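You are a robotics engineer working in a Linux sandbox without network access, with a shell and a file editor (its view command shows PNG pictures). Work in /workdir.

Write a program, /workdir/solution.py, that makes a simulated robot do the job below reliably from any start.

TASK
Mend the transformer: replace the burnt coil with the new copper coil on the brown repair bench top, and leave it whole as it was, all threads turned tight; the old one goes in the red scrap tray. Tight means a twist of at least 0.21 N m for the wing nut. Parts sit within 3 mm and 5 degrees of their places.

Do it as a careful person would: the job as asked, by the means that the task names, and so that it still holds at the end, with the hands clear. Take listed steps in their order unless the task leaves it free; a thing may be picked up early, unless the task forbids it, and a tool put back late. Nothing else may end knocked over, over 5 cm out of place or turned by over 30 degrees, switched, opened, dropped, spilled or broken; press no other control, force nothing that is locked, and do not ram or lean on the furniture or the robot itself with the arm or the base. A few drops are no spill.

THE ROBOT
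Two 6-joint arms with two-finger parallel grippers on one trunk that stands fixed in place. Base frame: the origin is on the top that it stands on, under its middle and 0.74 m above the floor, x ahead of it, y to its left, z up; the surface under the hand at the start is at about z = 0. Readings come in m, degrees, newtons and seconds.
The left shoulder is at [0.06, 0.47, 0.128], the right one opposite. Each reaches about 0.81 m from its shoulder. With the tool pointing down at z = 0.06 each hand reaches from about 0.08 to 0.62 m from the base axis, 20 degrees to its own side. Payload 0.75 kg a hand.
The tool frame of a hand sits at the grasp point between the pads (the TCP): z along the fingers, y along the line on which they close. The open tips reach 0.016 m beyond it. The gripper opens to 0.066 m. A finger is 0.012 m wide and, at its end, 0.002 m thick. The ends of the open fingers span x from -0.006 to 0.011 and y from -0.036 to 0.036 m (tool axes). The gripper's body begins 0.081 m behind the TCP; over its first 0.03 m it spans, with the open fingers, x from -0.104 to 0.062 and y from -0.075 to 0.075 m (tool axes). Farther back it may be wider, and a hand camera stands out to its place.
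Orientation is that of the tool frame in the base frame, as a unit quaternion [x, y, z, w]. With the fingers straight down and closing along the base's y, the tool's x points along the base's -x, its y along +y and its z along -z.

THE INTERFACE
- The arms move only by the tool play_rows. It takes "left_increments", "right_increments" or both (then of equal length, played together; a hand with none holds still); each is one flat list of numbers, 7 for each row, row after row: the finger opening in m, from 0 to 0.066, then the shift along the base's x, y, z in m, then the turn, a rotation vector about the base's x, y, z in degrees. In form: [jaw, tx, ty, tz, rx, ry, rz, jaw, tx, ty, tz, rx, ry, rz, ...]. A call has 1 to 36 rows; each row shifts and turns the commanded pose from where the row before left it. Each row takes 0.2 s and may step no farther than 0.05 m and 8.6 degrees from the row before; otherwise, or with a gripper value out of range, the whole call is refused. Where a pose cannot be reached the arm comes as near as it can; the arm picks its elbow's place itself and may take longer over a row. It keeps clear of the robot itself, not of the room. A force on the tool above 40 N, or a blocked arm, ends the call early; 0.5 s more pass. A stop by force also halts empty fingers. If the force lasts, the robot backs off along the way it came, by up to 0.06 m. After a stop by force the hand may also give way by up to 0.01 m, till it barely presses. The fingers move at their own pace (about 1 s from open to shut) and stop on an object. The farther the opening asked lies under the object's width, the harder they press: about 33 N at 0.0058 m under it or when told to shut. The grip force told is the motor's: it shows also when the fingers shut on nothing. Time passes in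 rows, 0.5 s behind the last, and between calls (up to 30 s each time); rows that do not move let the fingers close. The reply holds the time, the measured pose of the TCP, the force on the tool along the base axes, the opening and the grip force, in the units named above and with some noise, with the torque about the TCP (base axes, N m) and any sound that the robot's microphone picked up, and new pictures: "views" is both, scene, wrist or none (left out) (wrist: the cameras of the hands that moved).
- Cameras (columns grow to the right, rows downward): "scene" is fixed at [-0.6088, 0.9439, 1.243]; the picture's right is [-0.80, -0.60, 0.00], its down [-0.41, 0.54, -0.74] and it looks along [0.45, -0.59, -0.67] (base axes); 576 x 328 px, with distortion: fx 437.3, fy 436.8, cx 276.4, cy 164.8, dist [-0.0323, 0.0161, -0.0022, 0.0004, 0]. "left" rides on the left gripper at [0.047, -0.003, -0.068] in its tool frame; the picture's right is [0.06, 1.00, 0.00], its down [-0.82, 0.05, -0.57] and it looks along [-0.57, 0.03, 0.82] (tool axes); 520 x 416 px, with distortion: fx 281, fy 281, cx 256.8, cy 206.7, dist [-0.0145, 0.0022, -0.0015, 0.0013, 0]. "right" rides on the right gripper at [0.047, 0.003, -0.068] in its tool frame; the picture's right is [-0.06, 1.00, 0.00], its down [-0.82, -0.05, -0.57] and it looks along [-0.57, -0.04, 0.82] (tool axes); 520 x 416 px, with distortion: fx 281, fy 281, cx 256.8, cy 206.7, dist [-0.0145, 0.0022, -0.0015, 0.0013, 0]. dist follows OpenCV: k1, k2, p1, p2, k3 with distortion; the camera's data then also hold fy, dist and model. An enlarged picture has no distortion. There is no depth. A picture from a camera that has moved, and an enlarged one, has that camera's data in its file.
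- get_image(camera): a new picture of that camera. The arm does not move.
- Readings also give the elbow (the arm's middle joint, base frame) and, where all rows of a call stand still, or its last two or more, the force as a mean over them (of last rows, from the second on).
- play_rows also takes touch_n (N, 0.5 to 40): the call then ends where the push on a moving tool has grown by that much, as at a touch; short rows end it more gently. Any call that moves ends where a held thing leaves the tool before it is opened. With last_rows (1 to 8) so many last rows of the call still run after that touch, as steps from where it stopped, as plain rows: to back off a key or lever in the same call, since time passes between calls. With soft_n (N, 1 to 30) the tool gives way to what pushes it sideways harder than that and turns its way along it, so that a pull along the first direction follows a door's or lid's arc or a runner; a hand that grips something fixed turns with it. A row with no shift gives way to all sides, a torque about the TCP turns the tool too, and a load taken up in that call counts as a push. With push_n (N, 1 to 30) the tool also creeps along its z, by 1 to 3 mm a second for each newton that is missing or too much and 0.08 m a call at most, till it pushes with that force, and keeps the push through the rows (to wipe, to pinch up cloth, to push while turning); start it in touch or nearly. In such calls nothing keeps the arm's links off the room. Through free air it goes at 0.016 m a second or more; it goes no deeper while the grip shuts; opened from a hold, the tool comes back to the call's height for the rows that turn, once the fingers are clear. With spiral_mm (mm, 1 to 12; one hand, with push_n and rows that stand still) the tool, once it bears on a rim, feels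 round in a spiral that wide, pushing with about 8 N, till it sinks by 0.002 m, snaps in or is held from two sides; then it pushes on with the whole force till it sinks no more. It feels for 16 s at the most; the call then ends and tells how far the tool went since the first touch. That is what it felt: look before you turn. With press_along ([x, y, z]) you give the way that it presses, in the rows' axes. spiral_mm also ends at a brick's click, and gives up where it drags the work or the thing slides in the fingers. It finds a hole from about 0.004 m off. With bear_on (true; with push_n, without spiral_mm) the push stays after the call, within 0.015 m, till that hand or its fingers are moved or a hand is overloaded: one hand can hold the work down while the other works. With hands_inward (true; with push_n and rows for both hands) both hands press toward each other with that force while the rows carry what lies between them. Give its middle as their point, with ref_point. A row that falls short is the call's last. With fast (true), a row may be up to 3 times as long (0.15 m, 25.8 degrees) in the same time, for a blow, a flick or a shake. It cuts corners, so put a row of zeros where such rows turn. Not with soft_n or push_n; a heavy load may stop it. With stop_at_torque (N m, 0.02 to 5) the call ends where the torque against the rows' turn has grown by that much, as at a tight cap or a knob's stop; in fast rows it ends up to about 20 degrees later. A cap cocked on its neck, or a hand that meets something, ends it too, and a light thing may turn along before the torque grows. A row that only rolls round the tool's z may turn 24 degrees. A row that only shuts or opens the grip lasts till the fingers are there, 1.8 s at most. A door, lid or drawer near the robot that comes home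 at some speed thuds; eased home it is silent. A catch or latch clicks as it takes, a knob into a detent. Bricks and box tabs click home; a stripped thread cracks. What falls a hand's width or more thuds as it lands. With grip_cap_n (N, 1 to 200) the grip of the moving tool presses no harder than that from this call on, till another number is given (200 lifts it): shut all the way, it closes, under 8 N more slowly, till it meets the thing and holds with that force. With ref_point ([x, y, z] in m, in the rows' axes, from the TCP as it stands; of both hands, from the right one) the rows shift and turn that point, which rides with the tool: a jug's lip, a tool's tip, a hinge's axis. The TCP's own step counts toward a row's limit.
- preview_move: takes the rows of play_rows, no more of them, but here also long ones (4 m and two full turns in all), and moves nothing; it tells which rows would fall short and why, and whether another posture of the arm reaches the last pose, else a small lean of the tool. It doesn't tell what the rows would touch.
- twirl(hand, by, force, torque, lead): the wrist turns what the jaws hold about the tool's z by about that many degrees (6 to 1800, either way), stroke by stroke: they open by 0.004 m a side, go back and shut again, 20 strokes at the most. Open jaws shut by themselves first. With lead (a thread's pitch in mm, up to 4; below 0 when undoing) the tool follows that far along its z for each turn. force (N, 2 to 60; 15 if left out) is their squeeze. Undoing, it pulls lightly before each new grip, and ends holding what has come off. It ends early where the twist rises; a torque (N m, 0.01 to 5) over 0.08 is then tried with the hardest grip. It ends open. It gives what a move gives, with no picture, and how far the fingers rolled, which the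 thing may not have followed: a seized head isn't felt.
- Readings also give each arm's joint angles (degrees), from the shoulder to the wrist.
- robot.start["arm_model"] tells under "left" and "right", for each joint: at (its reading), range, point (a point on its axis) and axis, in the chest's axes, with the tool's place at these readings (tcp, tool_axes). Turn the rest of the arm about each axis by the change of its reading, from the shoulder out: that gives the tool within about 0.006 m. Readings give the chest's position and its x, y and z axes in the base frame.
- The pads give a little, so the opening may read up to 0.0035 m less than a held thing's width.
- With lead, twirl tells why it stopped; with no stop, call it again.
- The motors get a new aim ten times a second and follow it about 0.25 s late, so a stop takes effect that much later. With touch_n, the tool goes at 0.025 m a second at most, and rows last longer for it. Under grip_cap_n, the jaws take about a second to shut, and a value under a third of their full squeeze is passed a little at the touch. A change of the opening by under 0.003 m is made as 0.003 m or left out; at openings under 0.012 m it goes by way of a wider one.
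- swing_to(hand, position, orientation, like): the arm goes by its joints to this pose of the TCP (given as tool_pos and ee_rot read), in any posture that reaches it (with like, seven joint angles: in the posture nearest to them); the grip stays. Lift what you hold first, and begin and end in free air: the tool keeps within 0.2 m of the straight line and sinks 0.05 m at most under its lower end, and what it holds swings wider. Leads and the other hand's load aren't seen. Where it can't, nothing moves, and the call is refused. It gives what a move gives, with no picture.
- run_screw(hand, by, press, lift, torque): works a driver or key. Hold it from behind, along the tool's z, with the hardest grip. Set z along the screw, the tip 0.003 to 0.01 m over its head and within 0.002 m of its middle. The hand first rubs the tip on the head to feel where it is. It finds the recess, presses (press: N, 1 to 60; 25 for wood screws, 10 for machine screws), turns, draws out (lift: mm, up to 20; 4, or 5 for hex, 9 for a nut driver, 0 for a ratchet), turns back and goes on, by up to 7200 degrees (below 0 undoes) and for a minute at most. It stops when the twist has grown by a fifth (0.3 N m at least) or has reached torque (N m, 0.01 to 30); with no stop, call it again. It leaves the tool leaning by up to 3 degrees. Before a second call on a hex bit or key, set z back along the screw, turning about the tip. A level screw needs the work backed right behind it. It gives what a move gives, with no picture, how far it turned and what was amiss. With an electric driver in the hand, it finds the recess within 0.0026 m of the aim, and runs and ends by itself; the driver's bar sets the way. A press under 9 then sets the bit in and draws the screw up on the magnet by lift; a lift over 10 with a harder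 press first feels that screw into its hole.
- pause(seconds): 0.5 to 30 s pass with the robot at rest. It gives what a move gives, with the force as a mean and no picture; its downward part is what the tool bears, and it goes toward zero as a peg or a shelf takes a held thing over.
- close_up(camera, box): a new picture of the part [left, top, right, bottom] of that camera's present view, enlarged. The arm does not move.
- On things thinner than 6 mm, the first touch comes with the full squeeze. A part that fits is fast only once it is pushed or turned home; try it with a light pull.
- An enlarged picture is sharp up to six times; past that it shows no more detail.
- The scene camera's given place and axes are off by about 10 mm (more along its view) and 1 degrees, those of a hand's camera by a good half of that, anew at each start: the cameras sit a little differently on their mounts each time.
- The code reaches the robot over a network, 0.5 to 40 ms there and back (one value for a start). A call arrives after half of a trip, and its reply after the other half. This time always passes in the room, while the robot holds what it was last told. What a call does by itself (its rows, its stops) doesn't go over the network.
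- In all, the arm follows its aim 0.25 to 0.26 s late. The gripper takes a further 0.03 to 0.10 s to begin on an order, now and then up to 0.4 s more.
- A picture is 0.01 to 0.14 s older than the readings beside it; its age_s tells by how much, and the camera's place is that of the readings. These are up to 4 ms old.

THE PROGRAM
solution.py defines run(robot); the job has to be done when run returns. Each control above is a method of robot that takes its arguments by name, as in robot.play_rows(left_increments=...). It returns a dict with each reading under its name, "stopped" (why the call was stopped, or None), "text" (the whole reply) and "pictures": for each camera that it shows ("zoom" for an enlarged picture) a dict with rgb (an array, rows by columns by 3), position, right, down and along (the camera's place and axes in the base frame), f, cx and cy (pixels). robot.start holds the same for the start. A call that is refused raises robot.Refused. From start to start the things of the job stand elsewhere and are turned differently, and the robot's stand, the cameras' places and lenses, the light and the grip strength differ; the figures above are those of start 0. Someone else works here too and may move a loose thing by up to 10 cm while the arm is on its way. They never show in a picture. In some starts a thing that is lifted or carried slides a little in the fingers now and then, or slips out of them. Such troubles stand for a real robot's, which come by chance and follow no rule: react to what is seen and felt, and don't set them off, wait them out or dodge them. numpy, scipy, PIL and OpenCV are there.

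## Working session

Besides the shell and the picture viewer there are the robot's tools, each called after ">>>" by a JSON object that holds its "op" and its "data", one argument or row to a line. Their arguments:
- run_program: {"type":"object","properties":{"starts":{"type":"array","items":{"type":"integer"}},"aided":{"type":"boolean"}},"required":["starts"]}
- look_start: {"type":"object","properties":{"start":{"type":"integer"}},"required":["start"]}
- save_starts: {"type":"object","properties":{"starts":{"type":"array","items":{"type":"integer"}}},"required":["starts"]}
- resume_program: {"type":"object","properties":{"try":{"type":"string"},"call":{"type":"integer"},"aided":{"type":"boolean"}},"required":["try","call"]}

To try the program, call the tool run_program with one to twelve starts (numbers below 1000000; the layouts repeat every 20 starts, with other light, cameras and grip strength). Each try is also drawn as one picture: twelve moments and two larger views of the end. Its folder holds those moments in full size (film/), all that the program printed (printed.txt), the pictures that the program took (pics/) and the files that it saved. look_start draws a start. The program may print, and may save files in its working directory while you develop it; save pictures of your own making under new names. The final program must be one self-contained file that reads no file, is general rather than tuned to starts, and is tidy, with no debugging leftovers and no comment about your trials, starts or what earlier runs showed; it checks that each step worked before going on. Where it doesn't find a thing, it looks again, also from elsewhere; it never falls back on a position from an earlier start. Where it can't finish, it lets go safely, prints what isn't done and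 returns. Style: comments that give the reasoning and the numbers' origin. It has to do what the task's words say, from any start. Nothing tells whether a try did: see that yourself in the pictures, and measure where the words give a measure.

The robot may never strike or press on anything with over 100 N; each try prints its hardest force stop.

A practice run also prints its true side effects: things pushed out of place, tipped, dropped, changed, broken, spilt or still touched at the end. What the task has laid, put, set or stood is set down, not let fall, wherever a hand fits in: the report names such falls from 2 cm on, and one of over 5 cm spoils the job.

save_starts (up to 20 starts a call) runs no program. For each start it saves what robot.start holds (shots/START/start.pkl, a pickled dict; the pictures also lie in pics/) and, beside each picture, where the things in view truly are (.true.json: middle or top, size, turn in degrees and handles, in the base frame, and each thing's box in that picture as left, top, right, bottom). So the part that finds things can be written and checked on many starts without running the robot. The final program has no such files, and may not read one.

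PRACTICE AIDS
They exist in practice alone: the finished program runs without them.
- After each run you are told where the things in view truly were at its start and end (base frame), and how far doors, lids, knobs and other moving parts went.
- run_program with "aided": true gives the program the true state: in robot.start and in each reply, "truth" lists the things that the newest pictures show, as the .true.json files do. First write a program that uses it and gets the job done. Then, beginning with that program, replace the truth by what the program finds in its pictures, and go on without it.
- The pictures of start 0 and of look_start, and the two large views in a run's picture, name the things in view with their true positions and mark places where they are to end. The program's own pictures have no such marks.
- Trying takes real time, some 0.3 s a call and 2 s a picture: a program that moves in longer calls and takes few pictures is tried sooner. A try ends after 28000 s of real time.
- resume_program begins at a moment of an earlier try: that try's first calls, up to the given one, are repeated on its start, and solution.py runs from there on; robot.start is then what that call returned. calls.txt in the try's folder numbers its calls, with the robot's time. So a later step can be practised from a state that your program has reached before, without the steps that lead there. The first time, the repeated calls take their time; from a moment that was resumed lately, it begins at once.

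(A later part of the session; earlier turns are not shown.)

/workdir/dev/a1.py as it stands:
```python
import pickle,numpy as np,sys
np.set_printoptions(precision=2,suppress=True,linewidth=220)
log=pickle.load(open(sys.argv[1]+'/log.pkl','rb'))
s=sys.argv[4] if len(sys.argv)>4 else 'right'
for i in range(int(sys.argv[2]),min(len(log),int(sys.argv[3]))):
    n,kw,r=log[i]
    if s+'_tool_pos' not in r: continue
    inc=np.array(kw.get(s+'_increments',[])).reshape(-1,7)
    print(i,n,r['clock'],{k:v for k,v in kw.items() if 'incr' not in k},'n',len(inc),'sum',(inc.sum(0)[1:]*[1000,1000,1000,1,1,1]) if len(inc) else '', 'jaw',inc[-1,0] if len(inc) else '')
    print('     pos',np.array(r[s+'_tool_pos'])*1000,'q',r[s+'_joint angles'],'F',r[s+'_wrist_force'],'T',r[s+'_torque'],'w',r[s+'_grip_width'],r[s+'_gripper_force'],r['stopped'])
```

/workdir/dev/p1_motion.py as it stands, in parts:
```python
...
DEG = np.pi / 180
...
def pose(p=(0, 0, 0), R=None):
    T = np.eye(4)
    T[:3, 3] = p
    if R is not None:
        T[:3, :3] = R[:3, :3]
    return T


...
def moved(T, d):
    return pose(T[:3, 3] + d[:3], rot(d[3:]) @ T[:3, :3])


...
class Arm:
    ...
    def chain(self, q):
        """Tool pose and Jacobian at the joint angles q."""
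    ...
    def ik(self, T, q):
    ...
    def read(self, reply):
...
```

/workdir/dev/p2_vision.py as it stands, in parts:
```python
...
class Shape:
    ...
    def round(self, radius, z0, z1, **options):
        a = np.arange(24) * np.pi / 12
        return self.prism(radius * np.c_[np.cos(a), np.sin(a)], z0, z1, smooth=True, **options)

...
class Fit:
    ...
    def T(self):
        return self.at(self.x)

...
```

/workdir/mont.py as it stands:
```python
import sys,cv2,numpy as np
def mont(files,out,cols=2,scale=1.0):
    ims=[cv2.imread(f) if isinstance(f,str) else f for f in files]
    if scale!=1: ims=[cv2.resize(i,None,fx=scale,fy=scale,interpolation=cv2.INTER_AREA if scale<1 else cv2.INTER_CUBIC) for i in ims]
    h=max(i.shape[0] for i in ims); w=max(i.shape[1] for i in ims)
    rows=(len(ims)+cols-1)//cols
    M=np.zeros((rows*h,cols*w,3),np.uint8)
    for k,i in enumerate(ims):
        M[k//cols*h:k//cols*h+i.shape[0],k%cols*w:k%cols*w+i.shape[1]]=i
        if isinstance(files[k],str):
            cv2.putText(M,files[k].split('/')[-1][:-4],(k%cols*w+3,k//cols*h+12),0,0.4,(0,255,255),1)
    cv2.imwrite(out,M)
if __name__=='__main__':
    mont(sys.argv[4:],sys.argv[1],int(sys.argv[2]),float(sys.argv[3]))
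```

```bash
cd /workdir; ls shots/0 shots/0/pics; cat shots/0/pics/*scene*.true.json | head -c 3000; python3 mont.py /tmp/m.png 3 1.0 shots/{0,1,2,3,4,5,6,7,8}/pics/*scene.png
```

```text
shots/0:
pics
start.pkl

shots/0/pics:
000_left.json
000_left.png
000_left.true.json
000_right.json
000_right.png
000_right.true.json
000_scene.json
000_scene.png
000_scene.true.json
{"time_s": 0.0, "things": [{"name": "copper coil", "centre": [0.155, 0.015, 0.056], "size": [0.046, 0.052, 0.059], "yaw": -90.0, "tilt": 0, "foot_top_z": [0.026, 0.085], "box": [255, 185, 272, 202]}, {"name": "copper coil", "centre": [0.031, -0.209, 0.03], "size": [0.046, 0.052, 0.059], "yaw": -157.0, "tilt": 0, "foot_top_z": [0.0, 0.059], "box": [315, 169, 329, 188]}, {"name": "copper coil", "centre": [0.155, -0.095, 0.056], "size": [0.046, 0.052, 0.059], "yaw": -90.0, "tilt": 0, "foot_top_z": [0.026, 0.085], "box": [279, 170, 289, 186]}, {"name": "clamp channel", "centre": [0.155, -0.04, 0.093], "size": [0.2, 0.035, 0.011], "yaw": -90.0, "tilt": 0, "foot_top_z": [0.088, 0.099], "box": [252, 160, 291, 193]}, {"name": "burnt coil", "centre": [0.155, -0.04, 0.056], "size": [0.046, 0.052, 0.059], "yaw": -90.0, "tilt": 0, "foot_top_z": [0.026, 0.085], "box": [270, 177, 281, 195]}, {"name": "red scrap tray", "top": [0.185, 0.235, 0.004], "size": [0.14, 0.11], "yaw": -90.0}, {"name": "leaflet", "centre": [0.392, -0.133, 0.133], "size": [0.42, 0.193, 0.265], "yaw": -88.0, "tilt": 0, "foot_top_z": [0.0, 0.265], "box": [201, 89, 287, 194]}, {"name": "red scrap tray", "centre": [0.185, 0.235, 0.015], "size": [0.15, 0.12, 0.03], "yaw": -90.0, "tilt": 0, "foot_top_z": [0.0, 0.03], "box": [197, 207, 244, 251]}, {"name": "transformer core", "centre": [0.155, -0.04, 0.057], "size": [0.2, 0.084, 0.114], "yaw": -90.0, "tilt":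 0, "foot_top_z": [0.0, 0.114], "box": [248, 160, 295, 211]}]}
```

View /tmp/m.png

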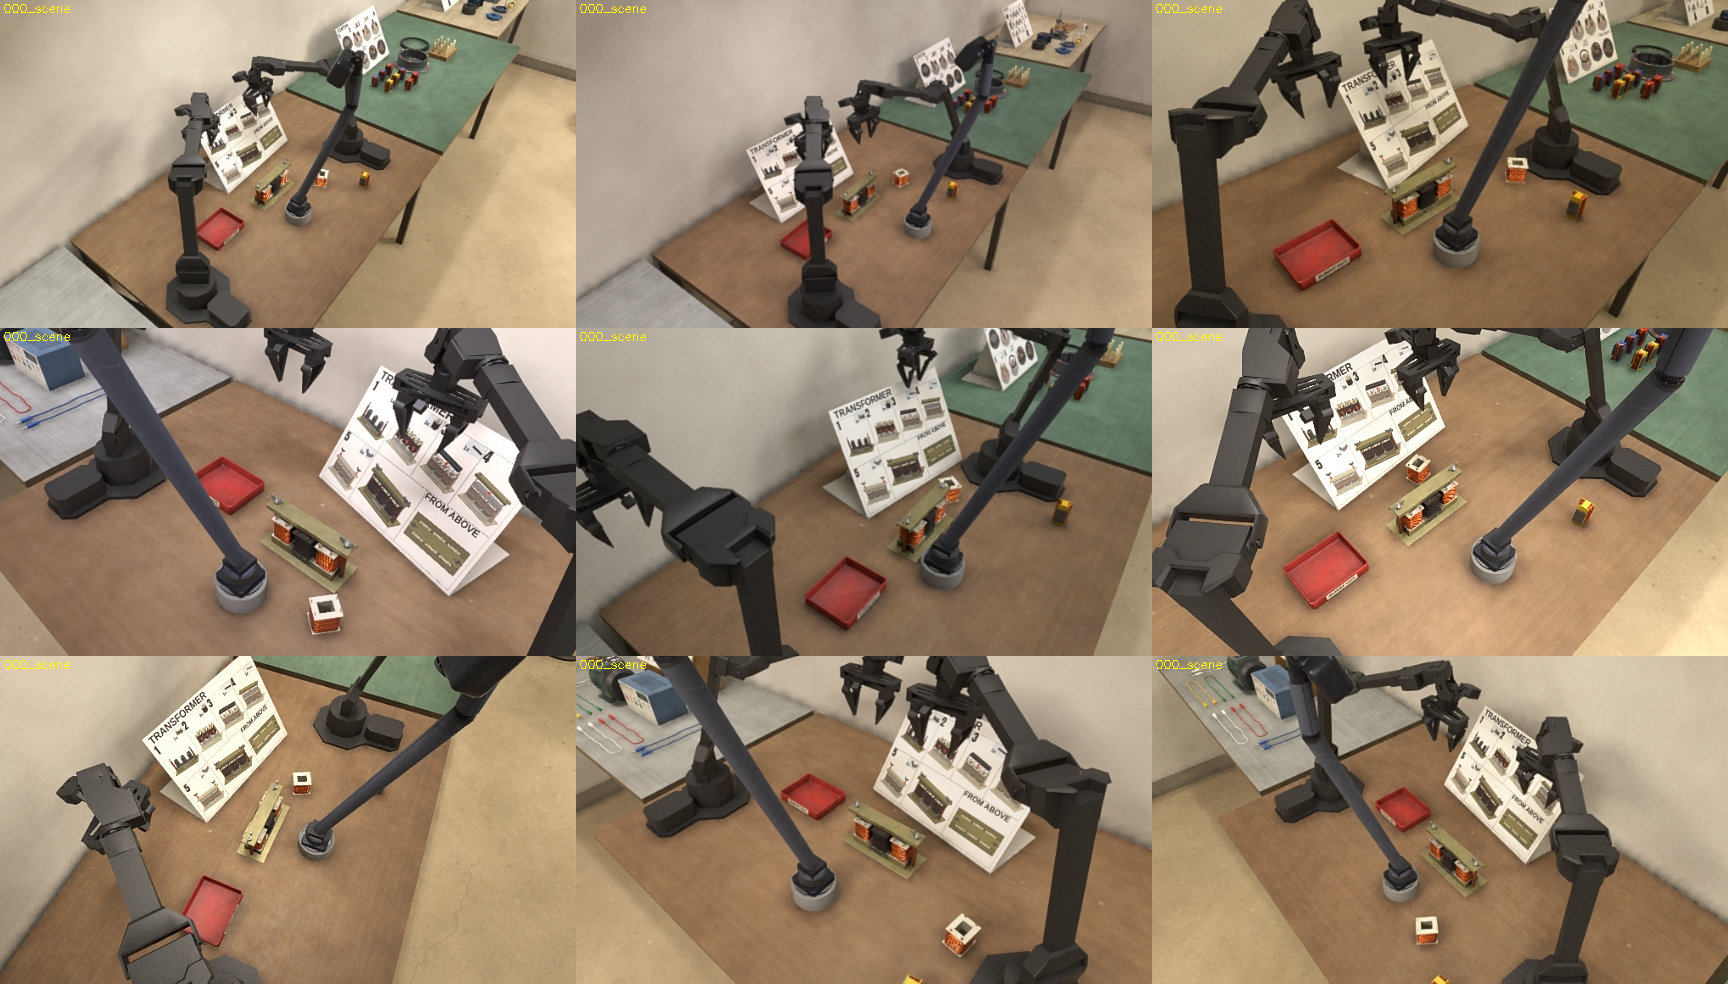

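```bash
cd /workdir; cat > /tmp/l.py <<'E'
import json,glob,numpy as np,cv2
ims=[]
for s in range(20):
    things={}
    for f in glob.glob(f'shots/{s}/pics/*.true.json'):
        for t in json.load(open(f))['things']:
            if 'centre' in t: things[(t['name'],tuple(t['centre']))]=t
    im=np.full((330,400,3),255,np.uint8)
    px=lambda p:(int(200-p[1]*330),int(200-p[0]*330))
    out=[]
    for (n,c),t in things.items():
        a=np.radians(t['yaw']);R=np.array([[np.cos(a),-np.sin(a)],[np.sin(a),np.cos(a)]])
        P=np.array([[1,1],[1,-1],[-1,-1],[-1,1]])*np.array(t['size'][:2])/2@R.T+c[:2]
        col={'leaflet':(150,150,150),'red scrap tray':(0,0,255),'transformer core':(0,120,0),'copper coil':(0,128,255)}.get(n,(255,0,0))
        cv2.polylines(im,[np.array([px(p) for p in P])],True,col,1)
        if n in('transformer core','leaflet') or (n=='copper coil' and c[2]<0.04) or 'tooth' in n: out.append(f"{n[:7]} {c[0]:.3f} {c[1]:.3f} {t['yaw']:.0f}")
    cv2.circle(im,px((0,0)),13,(0,0,0),1)
    for y in(.47,-.47): cv2.circle(im,px((0.06,y)),25,(0,0,0),1); cv2.circle(im,px((0.06,y)),int(.58*330),(220,220,220),1)
    cv2.putText(im,str(s),(5,15),0,0.5,(0,0,0)); ims.append(im)
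    print(s,' | '.join(sorted(out)))
cv2.imwrite('/tmp/m.png',np.vstack([np.hstack(ims[i*5:i*5+5]) for i in range(4)]))
E
python3 /tmp/l.py
```

```text
0 copper  0.031 -0.209 -157 | leaflet 0.392 -0.133 -88 | transfo 0.155 -0.040 -90
1 copper  0.200 -0.216 -18 | leaflet 0.508 0.052 -94 | transfo 0.255 0.010 -90 | yellow  -0.015 -0.250 -84
2 copper  0.077 -0.316 -47 | leaflet 0.400 -0.200 -76 | transfo 0.155 -0.040 -90
3 copper  0.052 -0.159 -130 | leaflet 0.406 -0.135 -106 | transfo 0.155 -0.040 -90
4 copper  0.122 -0.266 55 | leaflet 0.305 -0.274 -100 | transfo 0.105 -0.090 -90
5 copper  0.317 -0.060 -166 | leaflet 0.482 -0.030 -83 | transfo 0.205 0.010 -90
6 copper  0.107 -0.167 116 | leaflet 0.366 -0.168 -102 | transfo 0.155 0.010 -90
7 copper  0.097 -0.310 82 | leaflet 0.436 -0.092 -101 | transfo 0.205 -0.040 -90
8 copper  -0.042 -0.162 56 | leaflet 0.448 0.033 -97 | transfo 0.155 -0.040 -90
9 copper  -0.174 -0.218 -142 | leaflet 0.383 -0.009 -79
10 copper  0.048 -0.107 100 | leaflet 0.336 -0.143 -94 | transfo 0.155 -0.040 -90
11 copper  -0.037 -0.133 14 | leaflet 0.353 -0.127 -100 | transfo 0.155 -0.040 -90
12 copper  0.018 -0.110 168 | leaflet 0.484 0.090 -86 | transfo 0.255 0.060 -90
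13 copper  0.080 -0.201 -7 | leaflet 0.398 -0.097 -96 | transfo 0.155 -0.040 -90
14 copper  0.195 -0.374 -38 | leaflet 0.454 -0.175 -90 | transfo 0.255 -0.040 -90 | yellow  -0.015 -0.300 -84
15 copper  0.103 -0.250 -10 | leaflet 0.357 -0.127 -92 | transfo 0.105 -0.040 -90
16 copper  0.004 -0.237 -86 | leaflet 0.307 -0.207 -95 | transfo 0.105 -0.090 -90
17 copper  0.189 -0.233 -156 | leaflet 0.466 0.028 -99 | transfo 0.205 -0.040 -90
18 copper  -0.026 -0.240 18 | leaflet 0.468 -0.118 -96 | transfo 0.205 -0.090 -90
19 copper  0.040 -0.221 -54 | leaflet 0.276 -0.168 -93 | transfo 0.105 -0.040 -90
```

View /tmp/m.png

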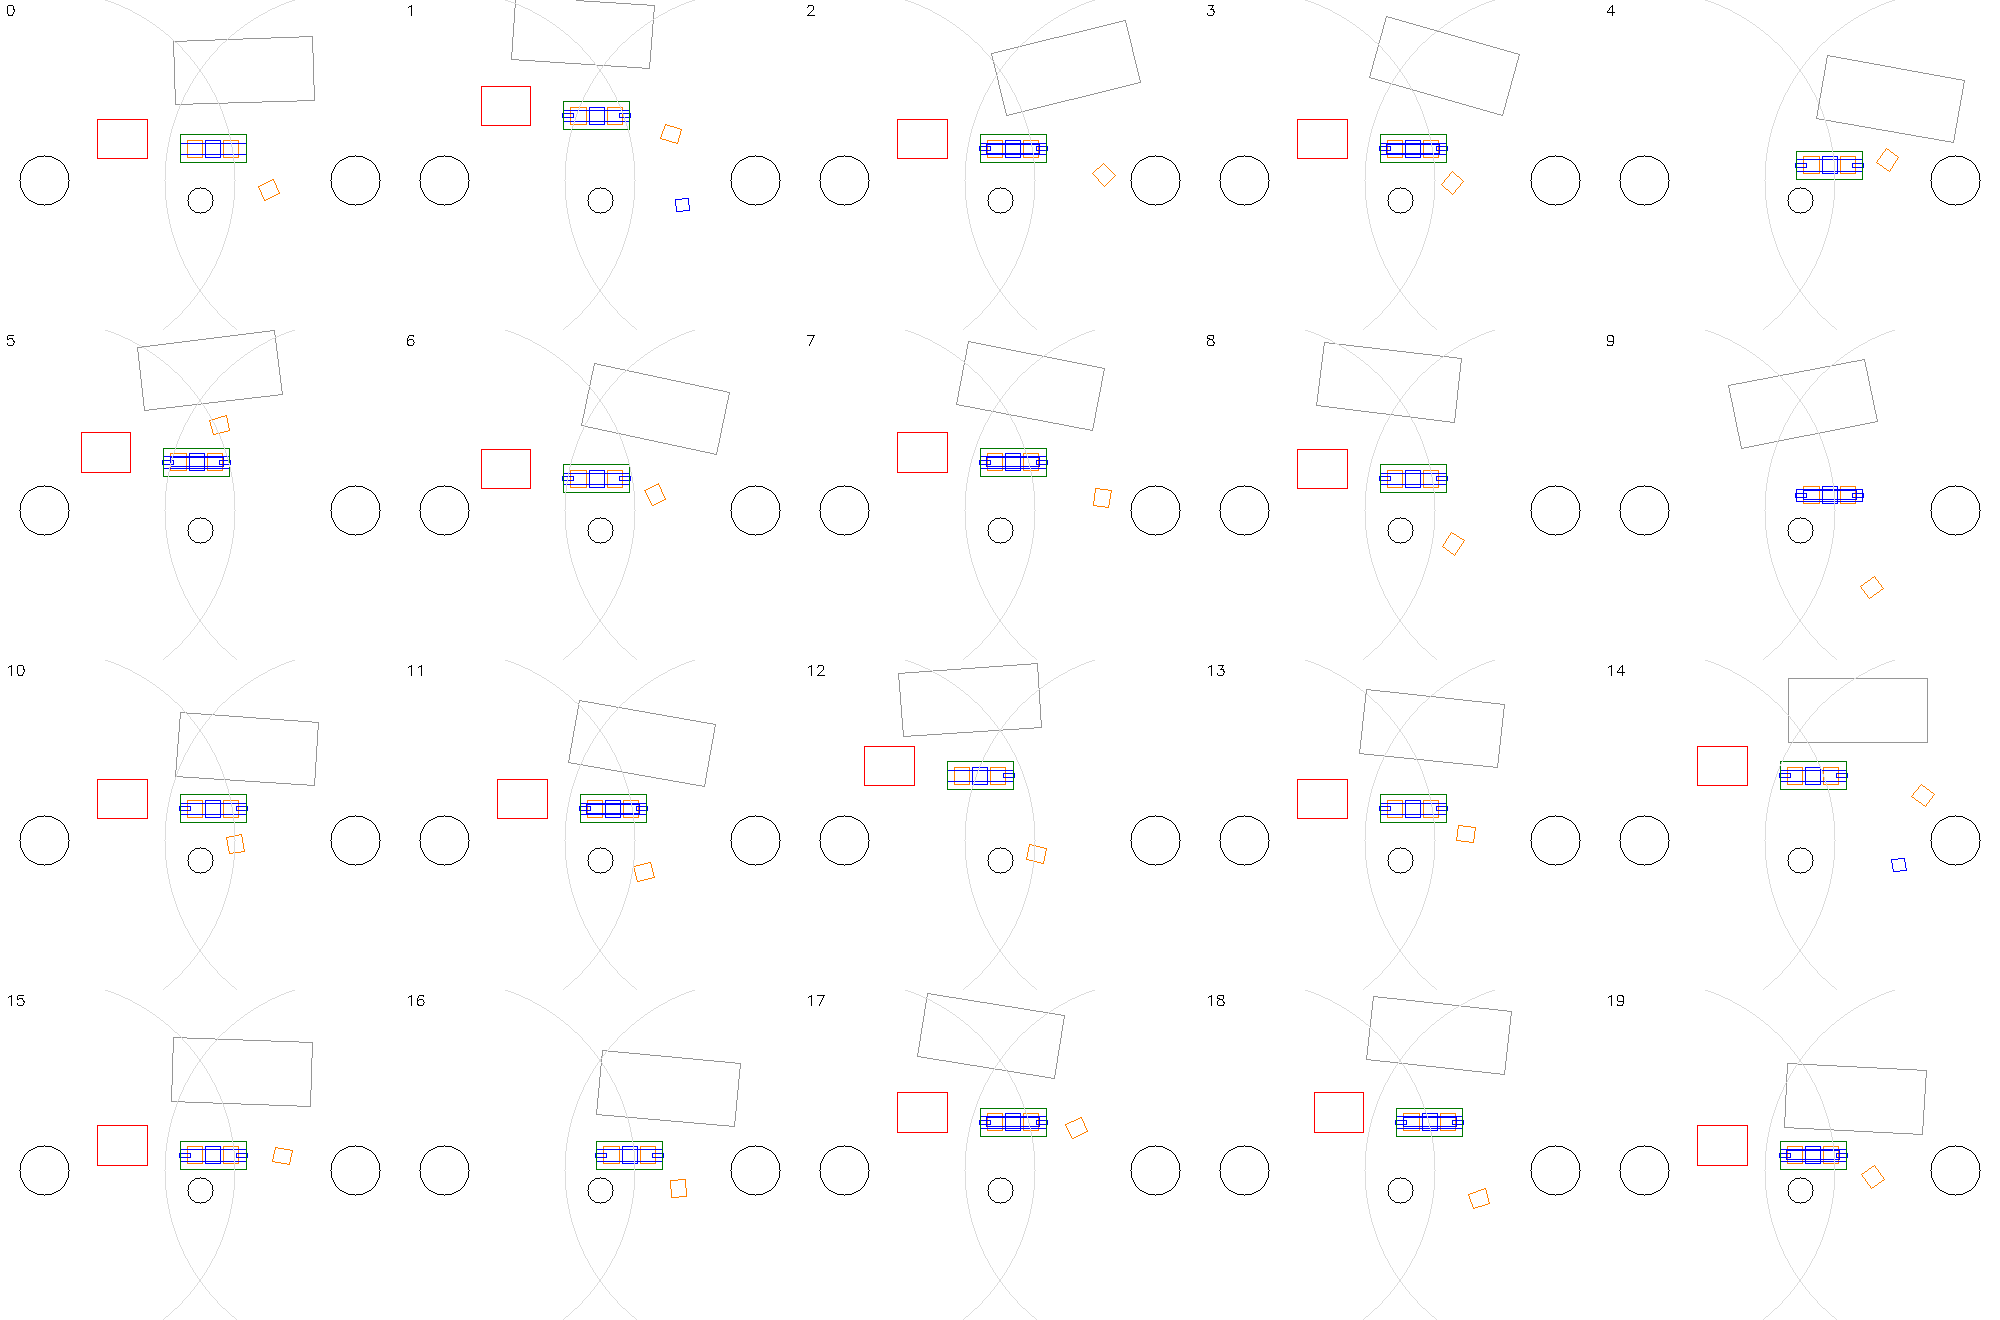

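```bash
cd /workdir; python3 - <<'E'
import pickle,numpy as np
s=pickle.load(open('shots/3/start.pkl','rb'))
print([k for k in s])
for side in('left','right'):
    m=s['arm_model'][side]
    for k,v in m.items(): print(side,k,np.round(np.array(v),4).tolist())
print({k:v for k,v in s['pictures']['left'].items() if k!='rgb'})
E
python3 dev/a1.py runs/011_start3 20 50 | cut -c1-200
```

```text
['stopped', 'text', 'clock', 'left_tool_pos', 'left_ee_rot', 'left_wrist_force', 'left_torque', 'left_grip_width', 'left_gripper_force', 'left_joint angles', 'left_elbow', 'right_tool_pos', 'right_ee_rot', 'right_wrist_force', 'right_torque', 'right_grip_width', 'right_gripper_force', 'right_joint angles', 'right_elbow', 'chest position', 'chest axes', 'pictures', 'arm_model']
left at [50.82, 12.62, 0.01, 65.6, 0.01, 102.49, 50.76]
left range [[-175.0, 175.0], [-104.0, 70.0], [0.0, 0.0], [2.0, 178.0], [-175.0, 175.0], [-105.0, 126.0], [-175.0, 175.0]]
left point [[0.06, 0.47, -0.048], [0.06, 0.47, 0.0], [0.06, 0.47, 0.0], [0.1381, 0.3741, 0.2798], [0.2618, 0.2224, 0.3206], [0.3236, 0.1465, 0.341], [0.3228, 0.1475, 0.2363]]
left axis [[0.0, 0.0, -1.0], [0.7752, 0.6317, 0.0], [0.0, 0.0, 0.0], [0.7752, 0.6317, 0.0], [-0.6184, 0.7589, -0.2041], [0.7752, 0.6317, -0.0001], [0.0079, -0.0096, 0.9999]]
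22 play_rows 26.2 {} n 1 sum [  0.28  -1.24 -24.05  -0.12   0.24   0.18] jaw 0.043
     pos [ 157.8 -126.7  120. ] q [75.1, 3.6, 0.0, 106.7, -1.8, 70.6, 72.8] F [-0.7, 1.1, 4.2] T [-0.28, -0.01, 0.02] w 0.0429 0.0 None
23 play_rows 27.2 {} n 2 sum [ 0.79  0.54 -2.2  -0.02 -0.22  0.18] jaw 0.043
     pos [ 159.2 -126.2  116.3] q [75.0, 4.0, 0.0, 107.0, -2.0, 69.8, 72.6] F [0.7, 1.2, 5.2] T [-0.26, 0.14, -0.09] w 0.0429 0.0 None
24 play_rows 28.1 {} n 2 sum [-0.31  3.56  5.68  0.71 -0.17 -0.2 ] jaw 0.043
     pos [ 159.8 -124.1  118. ] q [75.0, 4.2, 0.0, 106.3, -2.0, 70.2, 72.6] F [-2.8, -9.5, -2.1] T [0.22, -0.16, 0.0] w 0.0429 0.0 None
25 play_rows 29.1 {} n 2 sum [-1.61 -3.29  4.6   0.59 -0.14 -0.06] jaw 0.043
     pos [ 158.2 -124.8  117.2] q [75.1, 4.2, 0.0, 106.5, -1.9, 70.2, 72.7] F [1.7, 10.2, 0.5] T [0.0, -0.05, 0.03] w 0.0429 0.0 None
26 play_rows 30.0 {} n 2 sum [ 0.52 -0.95  0.58  0.03 -0.18 -0.08] jaw 0.043
     pos [ 158.1 -125.5  116.7] q [75.1, 4.1, 0.0, 106.7, -1.9, 70.2, 72.7] F [1.6, 8.9, -0.9] T [-0.09, 0.05, 0.0] w 0.0429 0.0 None
27 play_rows 30.9 {} n 2 sum [ 0.56 -0.36  0.99  0.12 -0.17 -0.05] jaw 0.043
     pos [ 158.8 -126.8  115.9] q [75.1, 4.0, 0.0, 107.1, -2.3, 69.9, 73.1] F [3.9, 9.9, -0.5] T [-0.23, 0.12, -0.07] w 0.0429 0.1 None
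28 play_rows 31.9 {} n 2 sum [-0.11  2.48  1.22  0.85  0.    0.19] jaw 0.043
     pos [ 158.6 -126.5  116.1] q [75.2, 4.0, 0.0, 107.1, -2.3, 69.8, 73.1] F [1.5, 1.7, -3.2] T [-0.31, 0.03, 0.03] w 0.0429 0.0 None
29 play_rows 32.9 {} n 2 sum [-0.16  0.63  1.55  0.38 -0.03  0.14] jaw 0.043
     pos [ 158.9 -123.9  117.1] q [75.2, 3.8, 0.0, 107.1, -2.2, 69.1, 73.1] F [0.7, 6.6, -3.0] T [-0.09, -0.09, 0.01] w 0.0429 0.0 None
30 play_rows 33.8 {} n 2 sum [-0.3  -1.56 -1.57 -0.72  0.13  0.15] jaw 0.043
     pos [ 158.5 -124.4  117.3] q [75.2, 3.7, 0.0, 107.1, -2.1, 69.3, 72.6] F [1.5, 4.8, -2.9] T [0.25, -0.15, 0.0] w 0.0429 0.1 None
31 play_rows 34.7 {} n 2 sum [ 0.52 -1.31 -0.99 -0.54 -0.11 -0.2 ] jaw 0.043
     pos [ 157.9 -126.2  117.4] q [75.2, 3.7, 0.0, 107.1, -2.1, 69.8, 72.6] F [1.9, 4.2, -3.5] T [0.28, 0.0, 0.0] w 0.0429 0.1 None
32 play_rows 35.7 {} n 2 sum [ 1.14  1.16 -0.65  0.32 -0.02 -0.37] jaw 0.043
     pos [ 158.5 -126.6  117.6] q [75.1, 3.7, 0.0, 107.1, -2.1, 69.8, 72.7] F [0.2, 2.5, -2.2] T [-0.07, 0.07, 0.02] w 0.0429 0.0 None
33 play_rows 36.6 {} n 2 sum [-1.1   0.78 -0.44  0.17  0.29 -0.15] jaw 0.043
     pos [ 158.6 -126.5  117.8] q [75.1, 3.7, 0.0, 107.1, -2.1, 69.8, 73.0] F [-0.4, 0.3, -2.0] T [-0.05, 0.07, 0.02] w 0.0429 0.0 None
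34 play_rows 37.6 {} n 2 sum [-0.2   0.46 -6.64 -0.88  0.3   0.31] jaw 0.043
     pos [ 158.8 -124.4  117.7] q [75.1, 3.7, 0.0, 107.1, -2.0, 69.2, 73.2] F [-0.1, -0.8, 1.2] T [0.05, -0.07, -0.01] w 0.0429 0.0 None
35 play_rows 38.5 {} n 2 sum [-0.26 -1.33 -0.98 -0.54  0.09  0.36] jaw 0.043
     pos [ 158.3 -124.7  117.6] q [75.2, 3.7, 0.0, 107.1, -2.0, 69.3, 73.0] F [-0.6, 1.2, 1.7] T [0.24, -0.07, 0.0] w 0.0429 0.2 None
36 play_rows 39.5 {} n 2 sum [ 0.49 -1.1  -0.34 -0.33  0.05  0.09] jaw 0.043
     pos [ 158.  -125.   117.2] q [75.2, 3.7, 0.0, 107.1, -2.0, 69.3, 72.8] F [0.5, 1.0, 1.6] T [0.32, -0.07, -0.02] w 0.0429 0.0 None
37 play_rows 40.4 {} n 2 sum [ 1.04  1.09  1.41 -0.22  0.04 -0.04] jaw 0.043
     pos [ 157.9 -127.1  116.4] q [75.2, 3.9, 0.0, 107.1, -2.0, 70.0, 72.7] F [-2.7, -9.7, -1.8] T [0.3, -0.08, -0.02] w 0.0429 0.1 None
38 play_rows 41.3 {} n 2 sum [ 0.67  1.26  0.9   0.24 -0.08 -0.39] jaw 0.043
     pos [ 158.7 -126.7  117.3] q [75.1, 3.9, 0.0, 106.8, -2.0, 70.2, 72.6] F [-2.6, -9.9, -1.5] T [0.29, -0.08, 0.0] w 0.0429 0.0 None
39 play_rows 42.3 {} n 2 sum [-0.69  0.54  0.92  0.45  0.08 -0.12] jaw 0.043
     pos [ 158.9 -125.7  118.5] q [75.1, 4.0, 0.0, 106.5, -2.0, 70.3, 72.9] F [-1.3, -9.4, -2.4] T [0.27, -0.16, 0.11] w 0.0429 0.1 None
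40 play_rows 43.2 {} n 2 sum [-1.04 -2.45 -2.27 -0.23  0.14  0.31] jaw 0.043
     pos [ 158.5 -126.3  116.4] q [75.1, 4.0, 0.0, 106.9, -2.0, 70.0, 72.9] F [1.1, 2.9, 3.6] T [-0.29, 0.01, 0.01] w 0.0429 0.1 None
41 play_rows 44.2 {} n 2 sum [ 0.35  1.11  8.57  1.49 -0.45  0.22] jaw 0.043
     pos [ 157.8 -126.1  116.2] q [75.0, 4.0, 0.0, 107.0, -1.7, 70.0, 72.3] F [0.5, 4.8, -2.1] T [-0.08, -0.05, 0.0] w 0.0429 0.0 None
42 play_rows 45.1 {} n 2 sum [ 0.65  0.32  1.58  0.28 -0.23 -0.24] jaw 0.043
     pos [ 158.2 -126.2  116.6] q [75.0, 3.9, 0.0, 107.0, -1.7, 69.9, 72.3] F [0.9, 7.1, -2.2] T [-0.26, -0.04, -0.02] w 0.0429 0.0 None
45 play_rows 47.0 {} n 2 sum [ 0.36  0.69  0.44  0.25 -0.08 -0.24] jaw 0.043
     pos [ 158.9 -124.6  118. ] q [74.9, 3.7, 0.0, 107.0, -1.8, 69.4, 72.8] F [3.1, 10.0, -0.8] T [-0.13, 0.13, -0.03] w 0.0429 0.0 None
46 play_rows 48.0 {} n 2 sum [ -0.82  -1.04 -10.27  -1.97   0.34   0.21] jaw 0.043
     pos [ 159.3 -125.1  118.1] q [75.0, 3.7, 0.0, 107.0, -1.9, 69.5, 72.8] F [-1.0, -2.9, 0.8] T [0.26, -0.12, 0.01] w 0.0429 0.1 None
47 play_rows 48.9 {} n 2 sum [-0.91 -0.16 -1.4  -0.33  0.13  0.24] jaw 0.043
     pos [ 159.4 -125.4  117.5] q [75.0, 3.8, 0.0, 107.0, -1.9, 69.5, 72.6] F [0.4, -3.0, 1.1] T [0.27, -0.06, -0.02] w 0.0429 0.1 None
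48 play_rows 49.8 {} n 2 sum [-0.95 -0.09 -0.45 -0.15  0.06 -0.22] jaw 0.043
     pos [ 157.9 -125.2  116.5] q [75.2, 3.9, 0.0, 107.0, -1.9, 69.6, 72.8] F [-1.2, -2.2, 2.2] T [0.1, -0.05, 0.05] w 0.0429 0.1 None
49 play_rows 50.8 {} n 2 sum [ 0.75 -0.26  1.47  0.15 -0.26 -0.08] jaw 0.043
     pos [ 158.  -126.   116.6] q [75.2, 3.9, 0.0, 107.0, -2.1, 69.8, 72.8] F [-0.4, -6.2, -0.1] T [0.27, 0.02, 0.03] w 0.0429 0.0 NoneTraceback (most recent call last):
    return bound(*args, **kwds)
numpy._core._exceptions._UFuncOutputCastingError: Cannot cast ufunc 'multiply' output from dtype('float64') to dtype('bool') with casting rule 'same_kind'

During handling of the above exception, another exception occurred:

Traceback (most recent call last):
  File "<stdin>", line 6, in <module>
numpy._core._exceptions._UFuncOutputCastingError: Cannot cast ufunc 'multiply' output from dtype('float64') to dtype('bool') with casting rule 'same_kind'
```

```bash
cd /workdir; cat > dev/a2.py <<'E'
import sys,pickle
exec(open('/workdir/dev/p1_motion.py').read())
np.set_printoptions(precision=2,suppress=True,linewidth=220)
log=pickle.load(open(sys.argv[1]+'/log.pkl','rb'))
side=sys.argv[4] if len(sys.argv)>4 else 'right'
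class R: start=log[0][2]
class C: robot=R
a=Arm(C,side)
print(np.degrees(a.limits).tolist())
cmd=a.T
for i,(n,kw,r) in enumerate(log):
    if i==0 or side+'_tool_pos' not in r: continue
    q0=a.q.copy()
    a.read(r)
    if n=='swing_to' and kw['hand']==side: cmd=pose(kw['position'],Rot.from_quat(kw['orientation']).as_matrix())
    for row in np.array(kw.get(side+'_increments',[])).reshape(-1,7):
        cmd=moved(cmd,np.r_[row[1:4],np.radians(row[4:])])
    if int(sys.argv[2])<=i<int(sys.argv[3]):
        qc=a.ik(cmd,a.q); J=a.chain(a.q)[1]
        tau=J.T@np.r_[a.force,a.torque]
        print(i,n[:5],'qc',qc/DEG,'dq',(a.q-q0)/DEG,'lead',(qc-a.q)/DEG,'tau',tau)
E
python3 dev/a2.py runs/011_start3 20 70
```

```text
[[-175.0, 175.0], [-104.0, 70.0], [2.0, 178.0], [-175.0, 175.0], [-105.00000000000001, 126.0], [-175.0, 175.0]]
22 play_ qc [ 74.95   3.81 106.75  -1.8   69.96  72.61] dq [-0.14  0.85  2.5   0.31 -3.49 -0.11] lead [-0.11  0.18  0.1  -0.   -0.59 -0.17] tau [ 0.37 -1.24 -1.17  0.07  0.1  -0.03]
23 play_ qc [ 74.97   4.06 106.89  -2.03  69.54  72.55] dq [-0.09  0.35  0.32 -0.22 -0.75 -0.21] lead [-0.    0.08 -0.09 -0.02 -0.26 -0.03] tau [-0.21 -1.59 -1.57 -0.01  0.04  0.08]
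24 play_ qc [ 75.16   3.83 106.02  -2.01  69.91  72.9 ] dq [ 0.01  0.24 -0.65 -0.02  0.36  0.  ] lead [ 0.17 -0.38 -0.3   0.03 -0.25  0.32] tau [ 0.02  0.6   3.35 -0.01  1.72  0.01]
25 play_ qc [ 75.26   2.53 106.74  -2.    69.89  73.07] dq [ 0.16 -0.02  0.19  0.11  0.03  0.11] lead [ 0.12 -1.66  0.24 -0.07 -0.31  0.38] tau [ 0.44 -0.3  -3.3   0.1  -2.07 -0.03]
26 play_ qc [ 75.24   2.32 106.9   -2.18  69.87  73.19] dq [-0.03 -0.04  0.15  0.04 -0.03  0.03] lead [ 0.13 -1.84  0.24 -0.29 -0.3   0.47] tau [ 0.32  0.32 -2.41  0.15 -1.7  -0.  ]
27 play_ qc [ 75.22   2.12 106.96  -2.32  69.86  73.26] dq [ 0.03 -0.17  0.39 -0.37 -0.28  0.4 ] lead [ 0.07 -1.86 -0.1  -0.06 -0.03  0.14] tau [-0.43  0.3  -2.86 -0.18 -1.85  0.06]
28 play_ qc [ 75.21   1.96 106.92  -2.09  69.22  73.  ] dq [ 0.06 -0.02 -0.01 -0.03 -0.05 -0.02] lead [ 0.01 -2.   -0.12  0.2  -0.62 -0.09] tau [-0.32  1.43  0.57 -0.23 -0.1  -0.04]
29 play_ qc [ 75.22   1.73 106.9   -2.02  69.1   72.85] dq [ 0.01 -0.17  0.    0.08 -0.74 -0.  ] lead [ 0.   -2.06 -0.15  0.2  -0.   -0.24] tau [ 0.42  1.07 -1.1   0.08 -1.25 -0.01]
30 play_ qc [ 75.23   1.99 106.88  -2.07  69.58  72.72] dq [-0.02 -0.03 -0.    0.12  0.18 -0.51] lead [ 0.04 -1.77 -0.16  0.02  0.3   0.13] tau [-0.05  0.71 -1.01 -0.11 -1.28  0.01]
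31 play_ qc [ 75.23   2.16 106.87  -2.32  69.93  72.98] dq [ 0.04 -0.03  0.03 -0.03  0.5   0.02] lead [ 0.   -1.57 -0.2  -0.2   0.15  0.38] tau [-0.24  0.93 -0.69 -0.07 -1.18  0.01]
32 play_ qc [ 75.07   2.26 106.87  -2.27  69.52  73.19] dq [-0.11 -0.06  0.04  0.01  0.    0.1 ] lead [-0.04 -1.4  -0.24 -0.16 -0.26  0.49] tau [ 0.2   0.85 -0.06  0.13 -0.41 -0.02]
33 play_ qc [ 75.1    2.32 106.88  -1.93  69.37  73.26] dq [-0.01 -0.01 -0.03  0.    0.01  0.31] lead [-0.   -1.33 -0.2   0.17 -0.42  0.24] tau [ 0.19  0.78  0.57  0.14  0.02 -0.02]
34 play_ qc [ 75.11   3.38 106.88  -1.87  69.23  72.95] dq [ 0.02  0.01  0.    0.07 -0.6   0.17] lead [-0.01 -0.29 -0.21  0.17  0.04 -0.24] tau [-0.05 -0.49 -0.16 -0.07  0.09  0.01]
35 play_ qc [ 75.13   3.54 106.88  -1.92  69.62  72.61] dq [ 0.06  0.02 -0.01  0.01  0.14 -0.19] lead [-0.05 -0.16 -0.2   0.11  0.29 -0.38] tau [ 0.33 -0.87 -1.03  0.15 -0.45  0.01]
36 play_ qc [ 75.02   3.59 106.87  -1.95  69.88  72.42] dq [ 0.02  0.01  0.07  0.03 -0.   -0.16] lead [-0.17 -0.11 -0.27  0.05  0.56 -0.41] tau [-0.09 -0.91 -1.11 -0.03 -0.54  0.03]
37 play_ qc [ 74.92   3.87 106.23  -1.96  70.47  72.35] dq [-0.05  0.18 -0.07 -0.03  0.68 -0.13] lead [-0.23 -0.01 -0.85  0.07  0.46 -0.36] tau [-0.04  0.45  3.28  0.07  1.69  0.03]
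38 play_ qc [ 74.88   3.91 105.99  -1.98  70.42  72.7 ] dq [-0.1   0.05 -0.25 -0.    0.2  -0.1 ] lead [-0.16 -0.02 -0.84  0.05  0.21  0.1 ] tau [-0.08  0.34  3.25  0.02  1.74  0.01]
39 play_ qc [ 74.9    3.66 106.12  -1.78  70.13  72.78] dq [-0.    0.03 -0.29  0.02  0.14  0.31] lead [-0.14 -0.31 -0.41  0.23 -0.22 -0.14] tau [-0.37  0.65  3.23 -0.3   1.57 -0.1 ]
40 play_ qc [ 74.91   3.5  106.8   -1.7   69.88  72.46] dq [ 0.03  0.04  0.37  0.01 -0.37  0.01] lead [-0.16 -0.52 -0.11  0.3  -0.11 -0.47] tau [-0.08 -1.04 -1.66 -0.15 -0.32 -0.02]
41 play_ qc [ 74.93   2.2  106.71  -1.75  69.7   72.28] dq [-0.03 -0.    0.04  0.28 -0.06 -0.64] lead [-0.11 -1.81 -0.23 -0.04 -0.23 -0.01] tau [ 0.3   0.76 -0.82  0.08 -0.89 -0.  ]
42 play_ qc [ 74.93   1.99 106.66  -1.92  69.63  72.58] dq [-0.06 -0.08  0.02 -0.01 -0.04  0.02] lead [-0.04 -1.94 -0.31 -0.2  -0.26  0.27] tau [ 0.37  0.95 -1.32  0.09 -1.18  0.01]
45 play_ qc [ 74.91   1.94 106.64  -1.94  69.45  72.81] dq [-0.02 -0.24  0.02 -0.04 -0.52  0.48] lead [-0.04 -1.74 -0.35 -0.18  0.08  0.02] tau [-0.11  0.34 -2.81  0.   -1.93  0.02]
46 play_ qc [ 75.1    3.59 106.62  -2.13  69.81  72.83] dq [ 0.   -0.   -0.01 -0.15  0.13  0.02] lead [ 0.15 -0.1  -0.35 -0.21  0.3   0.02] tau [ 0.07 -0.54  0.43 -0.01  0.33 -0.  ]
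47 play_ qc [ 75.21   3.82 106.61  -2.08  69.93  72.68] dq [-0.01  0.07  0.03 -0.02  0.02 -0.21] lead [ 0.27  0.06 -0.4  -0.13  0.4   0.08] tau [-0.46 -0.64  0.27 -0.2   0.29  0.03]
48 play_ qc [ 75.33   3.89 106.61  -2.05  70.03  73.01] dq [0.23 0.15 0.01 0.02 0.04 0.16] lead [ 0.17 -0.02 -0.4  -0.13  0.45  0.25] tau [ 0.25 -0.87  0.02  0.06  0.38 -0.05]
49 play_ qc [ 75.33   3.66 106.61  -2.27  70.05  73.16] dq [ 0.04 -0.02  0.01 -0.16  0.21  0.04] lead [ 0.12 -0.23 -0.41 -0.19  0.27  0.36] tau [-0.44 -0.15  1.64 -0.14  0.96 -0.02]
50 play_ qc [ 75.33   3.49 106.61  -2.36  69.61  73.32] dq [-0.02  0.02  0.03 -0.12 -0.41  0.5 ] lead [ 0.15 -0.42 -0.43 -0.15  0.24  0.02] tau [-0.4  -0.65 -0.62 -0.16  0.17 -0.03]
51 play_ qc [ 75.33   3.38 106.08  -2.01  70.16  73.01] dq [ 0.06  0.02 -0.13 -0.01  0.4  -0.3 ] lead [ 0.08 -0.56 -0.84  0.2   0.38  0.02] tau [0.17 1.15 3.06 0.09 1.19 0.  ]
52 play_ qc [ 75.33   3.38 106.08  -2.01  70.16  73.01] dq [ 0.04 -0.04 -0.23 -0.01  0.37  0.01] lead [ 0.05 -0.52 -0.61  0.2   0.01  0.01] tau [-0.19 -0.    1.44 -0.11  1.01 -0.03]
53 play_ qc [ 75.33   3.38 106.08  -2.01  70.16  71.01] dq [ 0.   -0.    0.   -0.   -0.   -0.91] lead [ 0.05 -0.51 -0.61  0.21  0.01 -1.09] tau [-0.05 -1.12 -0.66  0.19  0.23  0.21]
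54 play_ qc [ 75.33   3.38 106.08  -2.01  70.16  69.01] dq [ 0.   -0.01  0.01 -0.   -0.01 -2.3 ] lead [ 0.04 -0.51 -0.62  0.21  0.03 -0.79] tau [-0.22 -0.72  1.91  0.03  1.35  0.17]
55 play_ qc [ 75.33   3.39 106.08  -2.01  70.16  67.01] dq [ 0.03  0.03 -0.04 -0.07  0.06 -1.52] lead [ 0.01 -0.54 -0.58  0.28 -0.03 -1.27] tau [-0.4   0.14  0.94  0.04  0.5   0.15]
56 play_ qc [ 75.33   3.39 106.08  -2.01  70.16  65.01] dq [-0.11  0.   -0.01  0.21  0.01 -2.97] lead [ 0.12 -0.54 -0.58  0.06 -0.04 -0.3 ] tau [-0.69 -0.65  1.07 -0.17  0.89  0.07]
57 play_ qc [ 75.33   3.39 106.08  -2.01  70.16  63.01] dq [ 0.1   0.01 -0.   -0.19  0.01 -1.11] lead [ 0.02 -0.55 -0.57  0.25 -0.05 -1.19] tau [-0.8  -0.34  1.05 -0.17  0.81  0.16]
58 play_ qc [ 75.33   3.39 106.07  -2.02  70.17  61.01] dq [-0.08 -0.   -0.    0.15 -0.   -2.63] lead [ 0.1  -0.55 -0.57  0.1  -0.05 -0.57] tau [-0.21 -0.11  1.93 -0.11  1.15  0.1 ]
59 play_ qc [ 75.33   3.39 106.07  -2.02  70.17  59.01] dq [ 0.05  0.01 -0.01 -0.09  0.02 -1.68] lead [ 0.05 -0.56 -0.56  0.19 -0.07 -0.88] tau [-0.42 -0.19  1.01  0.04  0.68  0.17]
60 play_ qc [ 75.32   3.39 106.07  -2.02  70.17  57.01] dq [ 0.05 -0.01  0.02 -0.1  -0.02 -2.21] lead [ 0.   -0.54 -0.58  0.29 -0.04 -0.67] tau [-0.43 -1.21 -1.05 -0.24  0.13  0.1 ]
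61 play_ qc [ 75.32   3.39 106.07  -2.02  70.17  55.01] dq [-0.03  0.   -0.    0.06  0.   -2.34] lead [ 0.03 -0.54 -0.58  0.23 -0.04 -0.33] tau [-0.31 -0.18  0.01 -0.09  0.16  0.08]
62 play_ qc [ 75.32   3.39 106.07  -2.02  70.17  53.01] dq [ 0.01  0.01  0.01 -0.03 -0.02 -1.65] lead [ 0.02 -0.55 -0.59  0.26 -0.02 -0.68] tau [-0.31 -1.14 -0.92 -0.15  0.27  0.08]
63 play_ qc [  75.35    3.41  106.04   -2.11   70.14 -106.93] dq [  -0.1    -0.     -0.08    0.1     0.02 -159.98] lead [ 0.15 -0.52 -0.54  0.07 -0.08 -0.65] tau [-0.06 -0.26  2.51 -0.11  1.71  0.02]
64 play_ qc [ 75.33   3.38 106.08  -2.01  70.16  73.01] dq [  0.13   0.06  -0.13   0.17  -0.05 178.49] lead [-0.01 -0.62 -0.37 -0.   -0.01  0.81] tau [ 0.05 -0.03  0.66 -0.07  0.23 -0.03]
67 play_ qc [ 75.14   3.33 107.    -1.97  69.56  73.74] dq [-0.1  -0.02  0.38  0.02 -0.2   0.97] lead [-0.1  -0.65  0.18  0.01 -0.41  0.57] tau [ 0.76 -0.93 -1.79  0.27 -0.43 -0.05]
68 play_ qc [ 75.02   4.22 106.87  -1.94  69.46  73.56] dq [-0.11  0.23  0.15  0.03 -0.27  0.11] lead [-0.11  0.   -0.11  0.02 -0.23  0.28] tau [ 0.43 -1.36  1.27  0.13  1.5  -0.11]
69 play_ qc [  75.04    4.25  106.83   -2.04   69.45 -106.38] dq [  -0.06   -0.     -0.04   -0.05   -0.04 -178.63] lead [-0.03  0.04 -0.11 -0.02 -0.21 -1.04] tau [-0.13 -3.01 -2.23 -0.05  0.37  0.08]
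```

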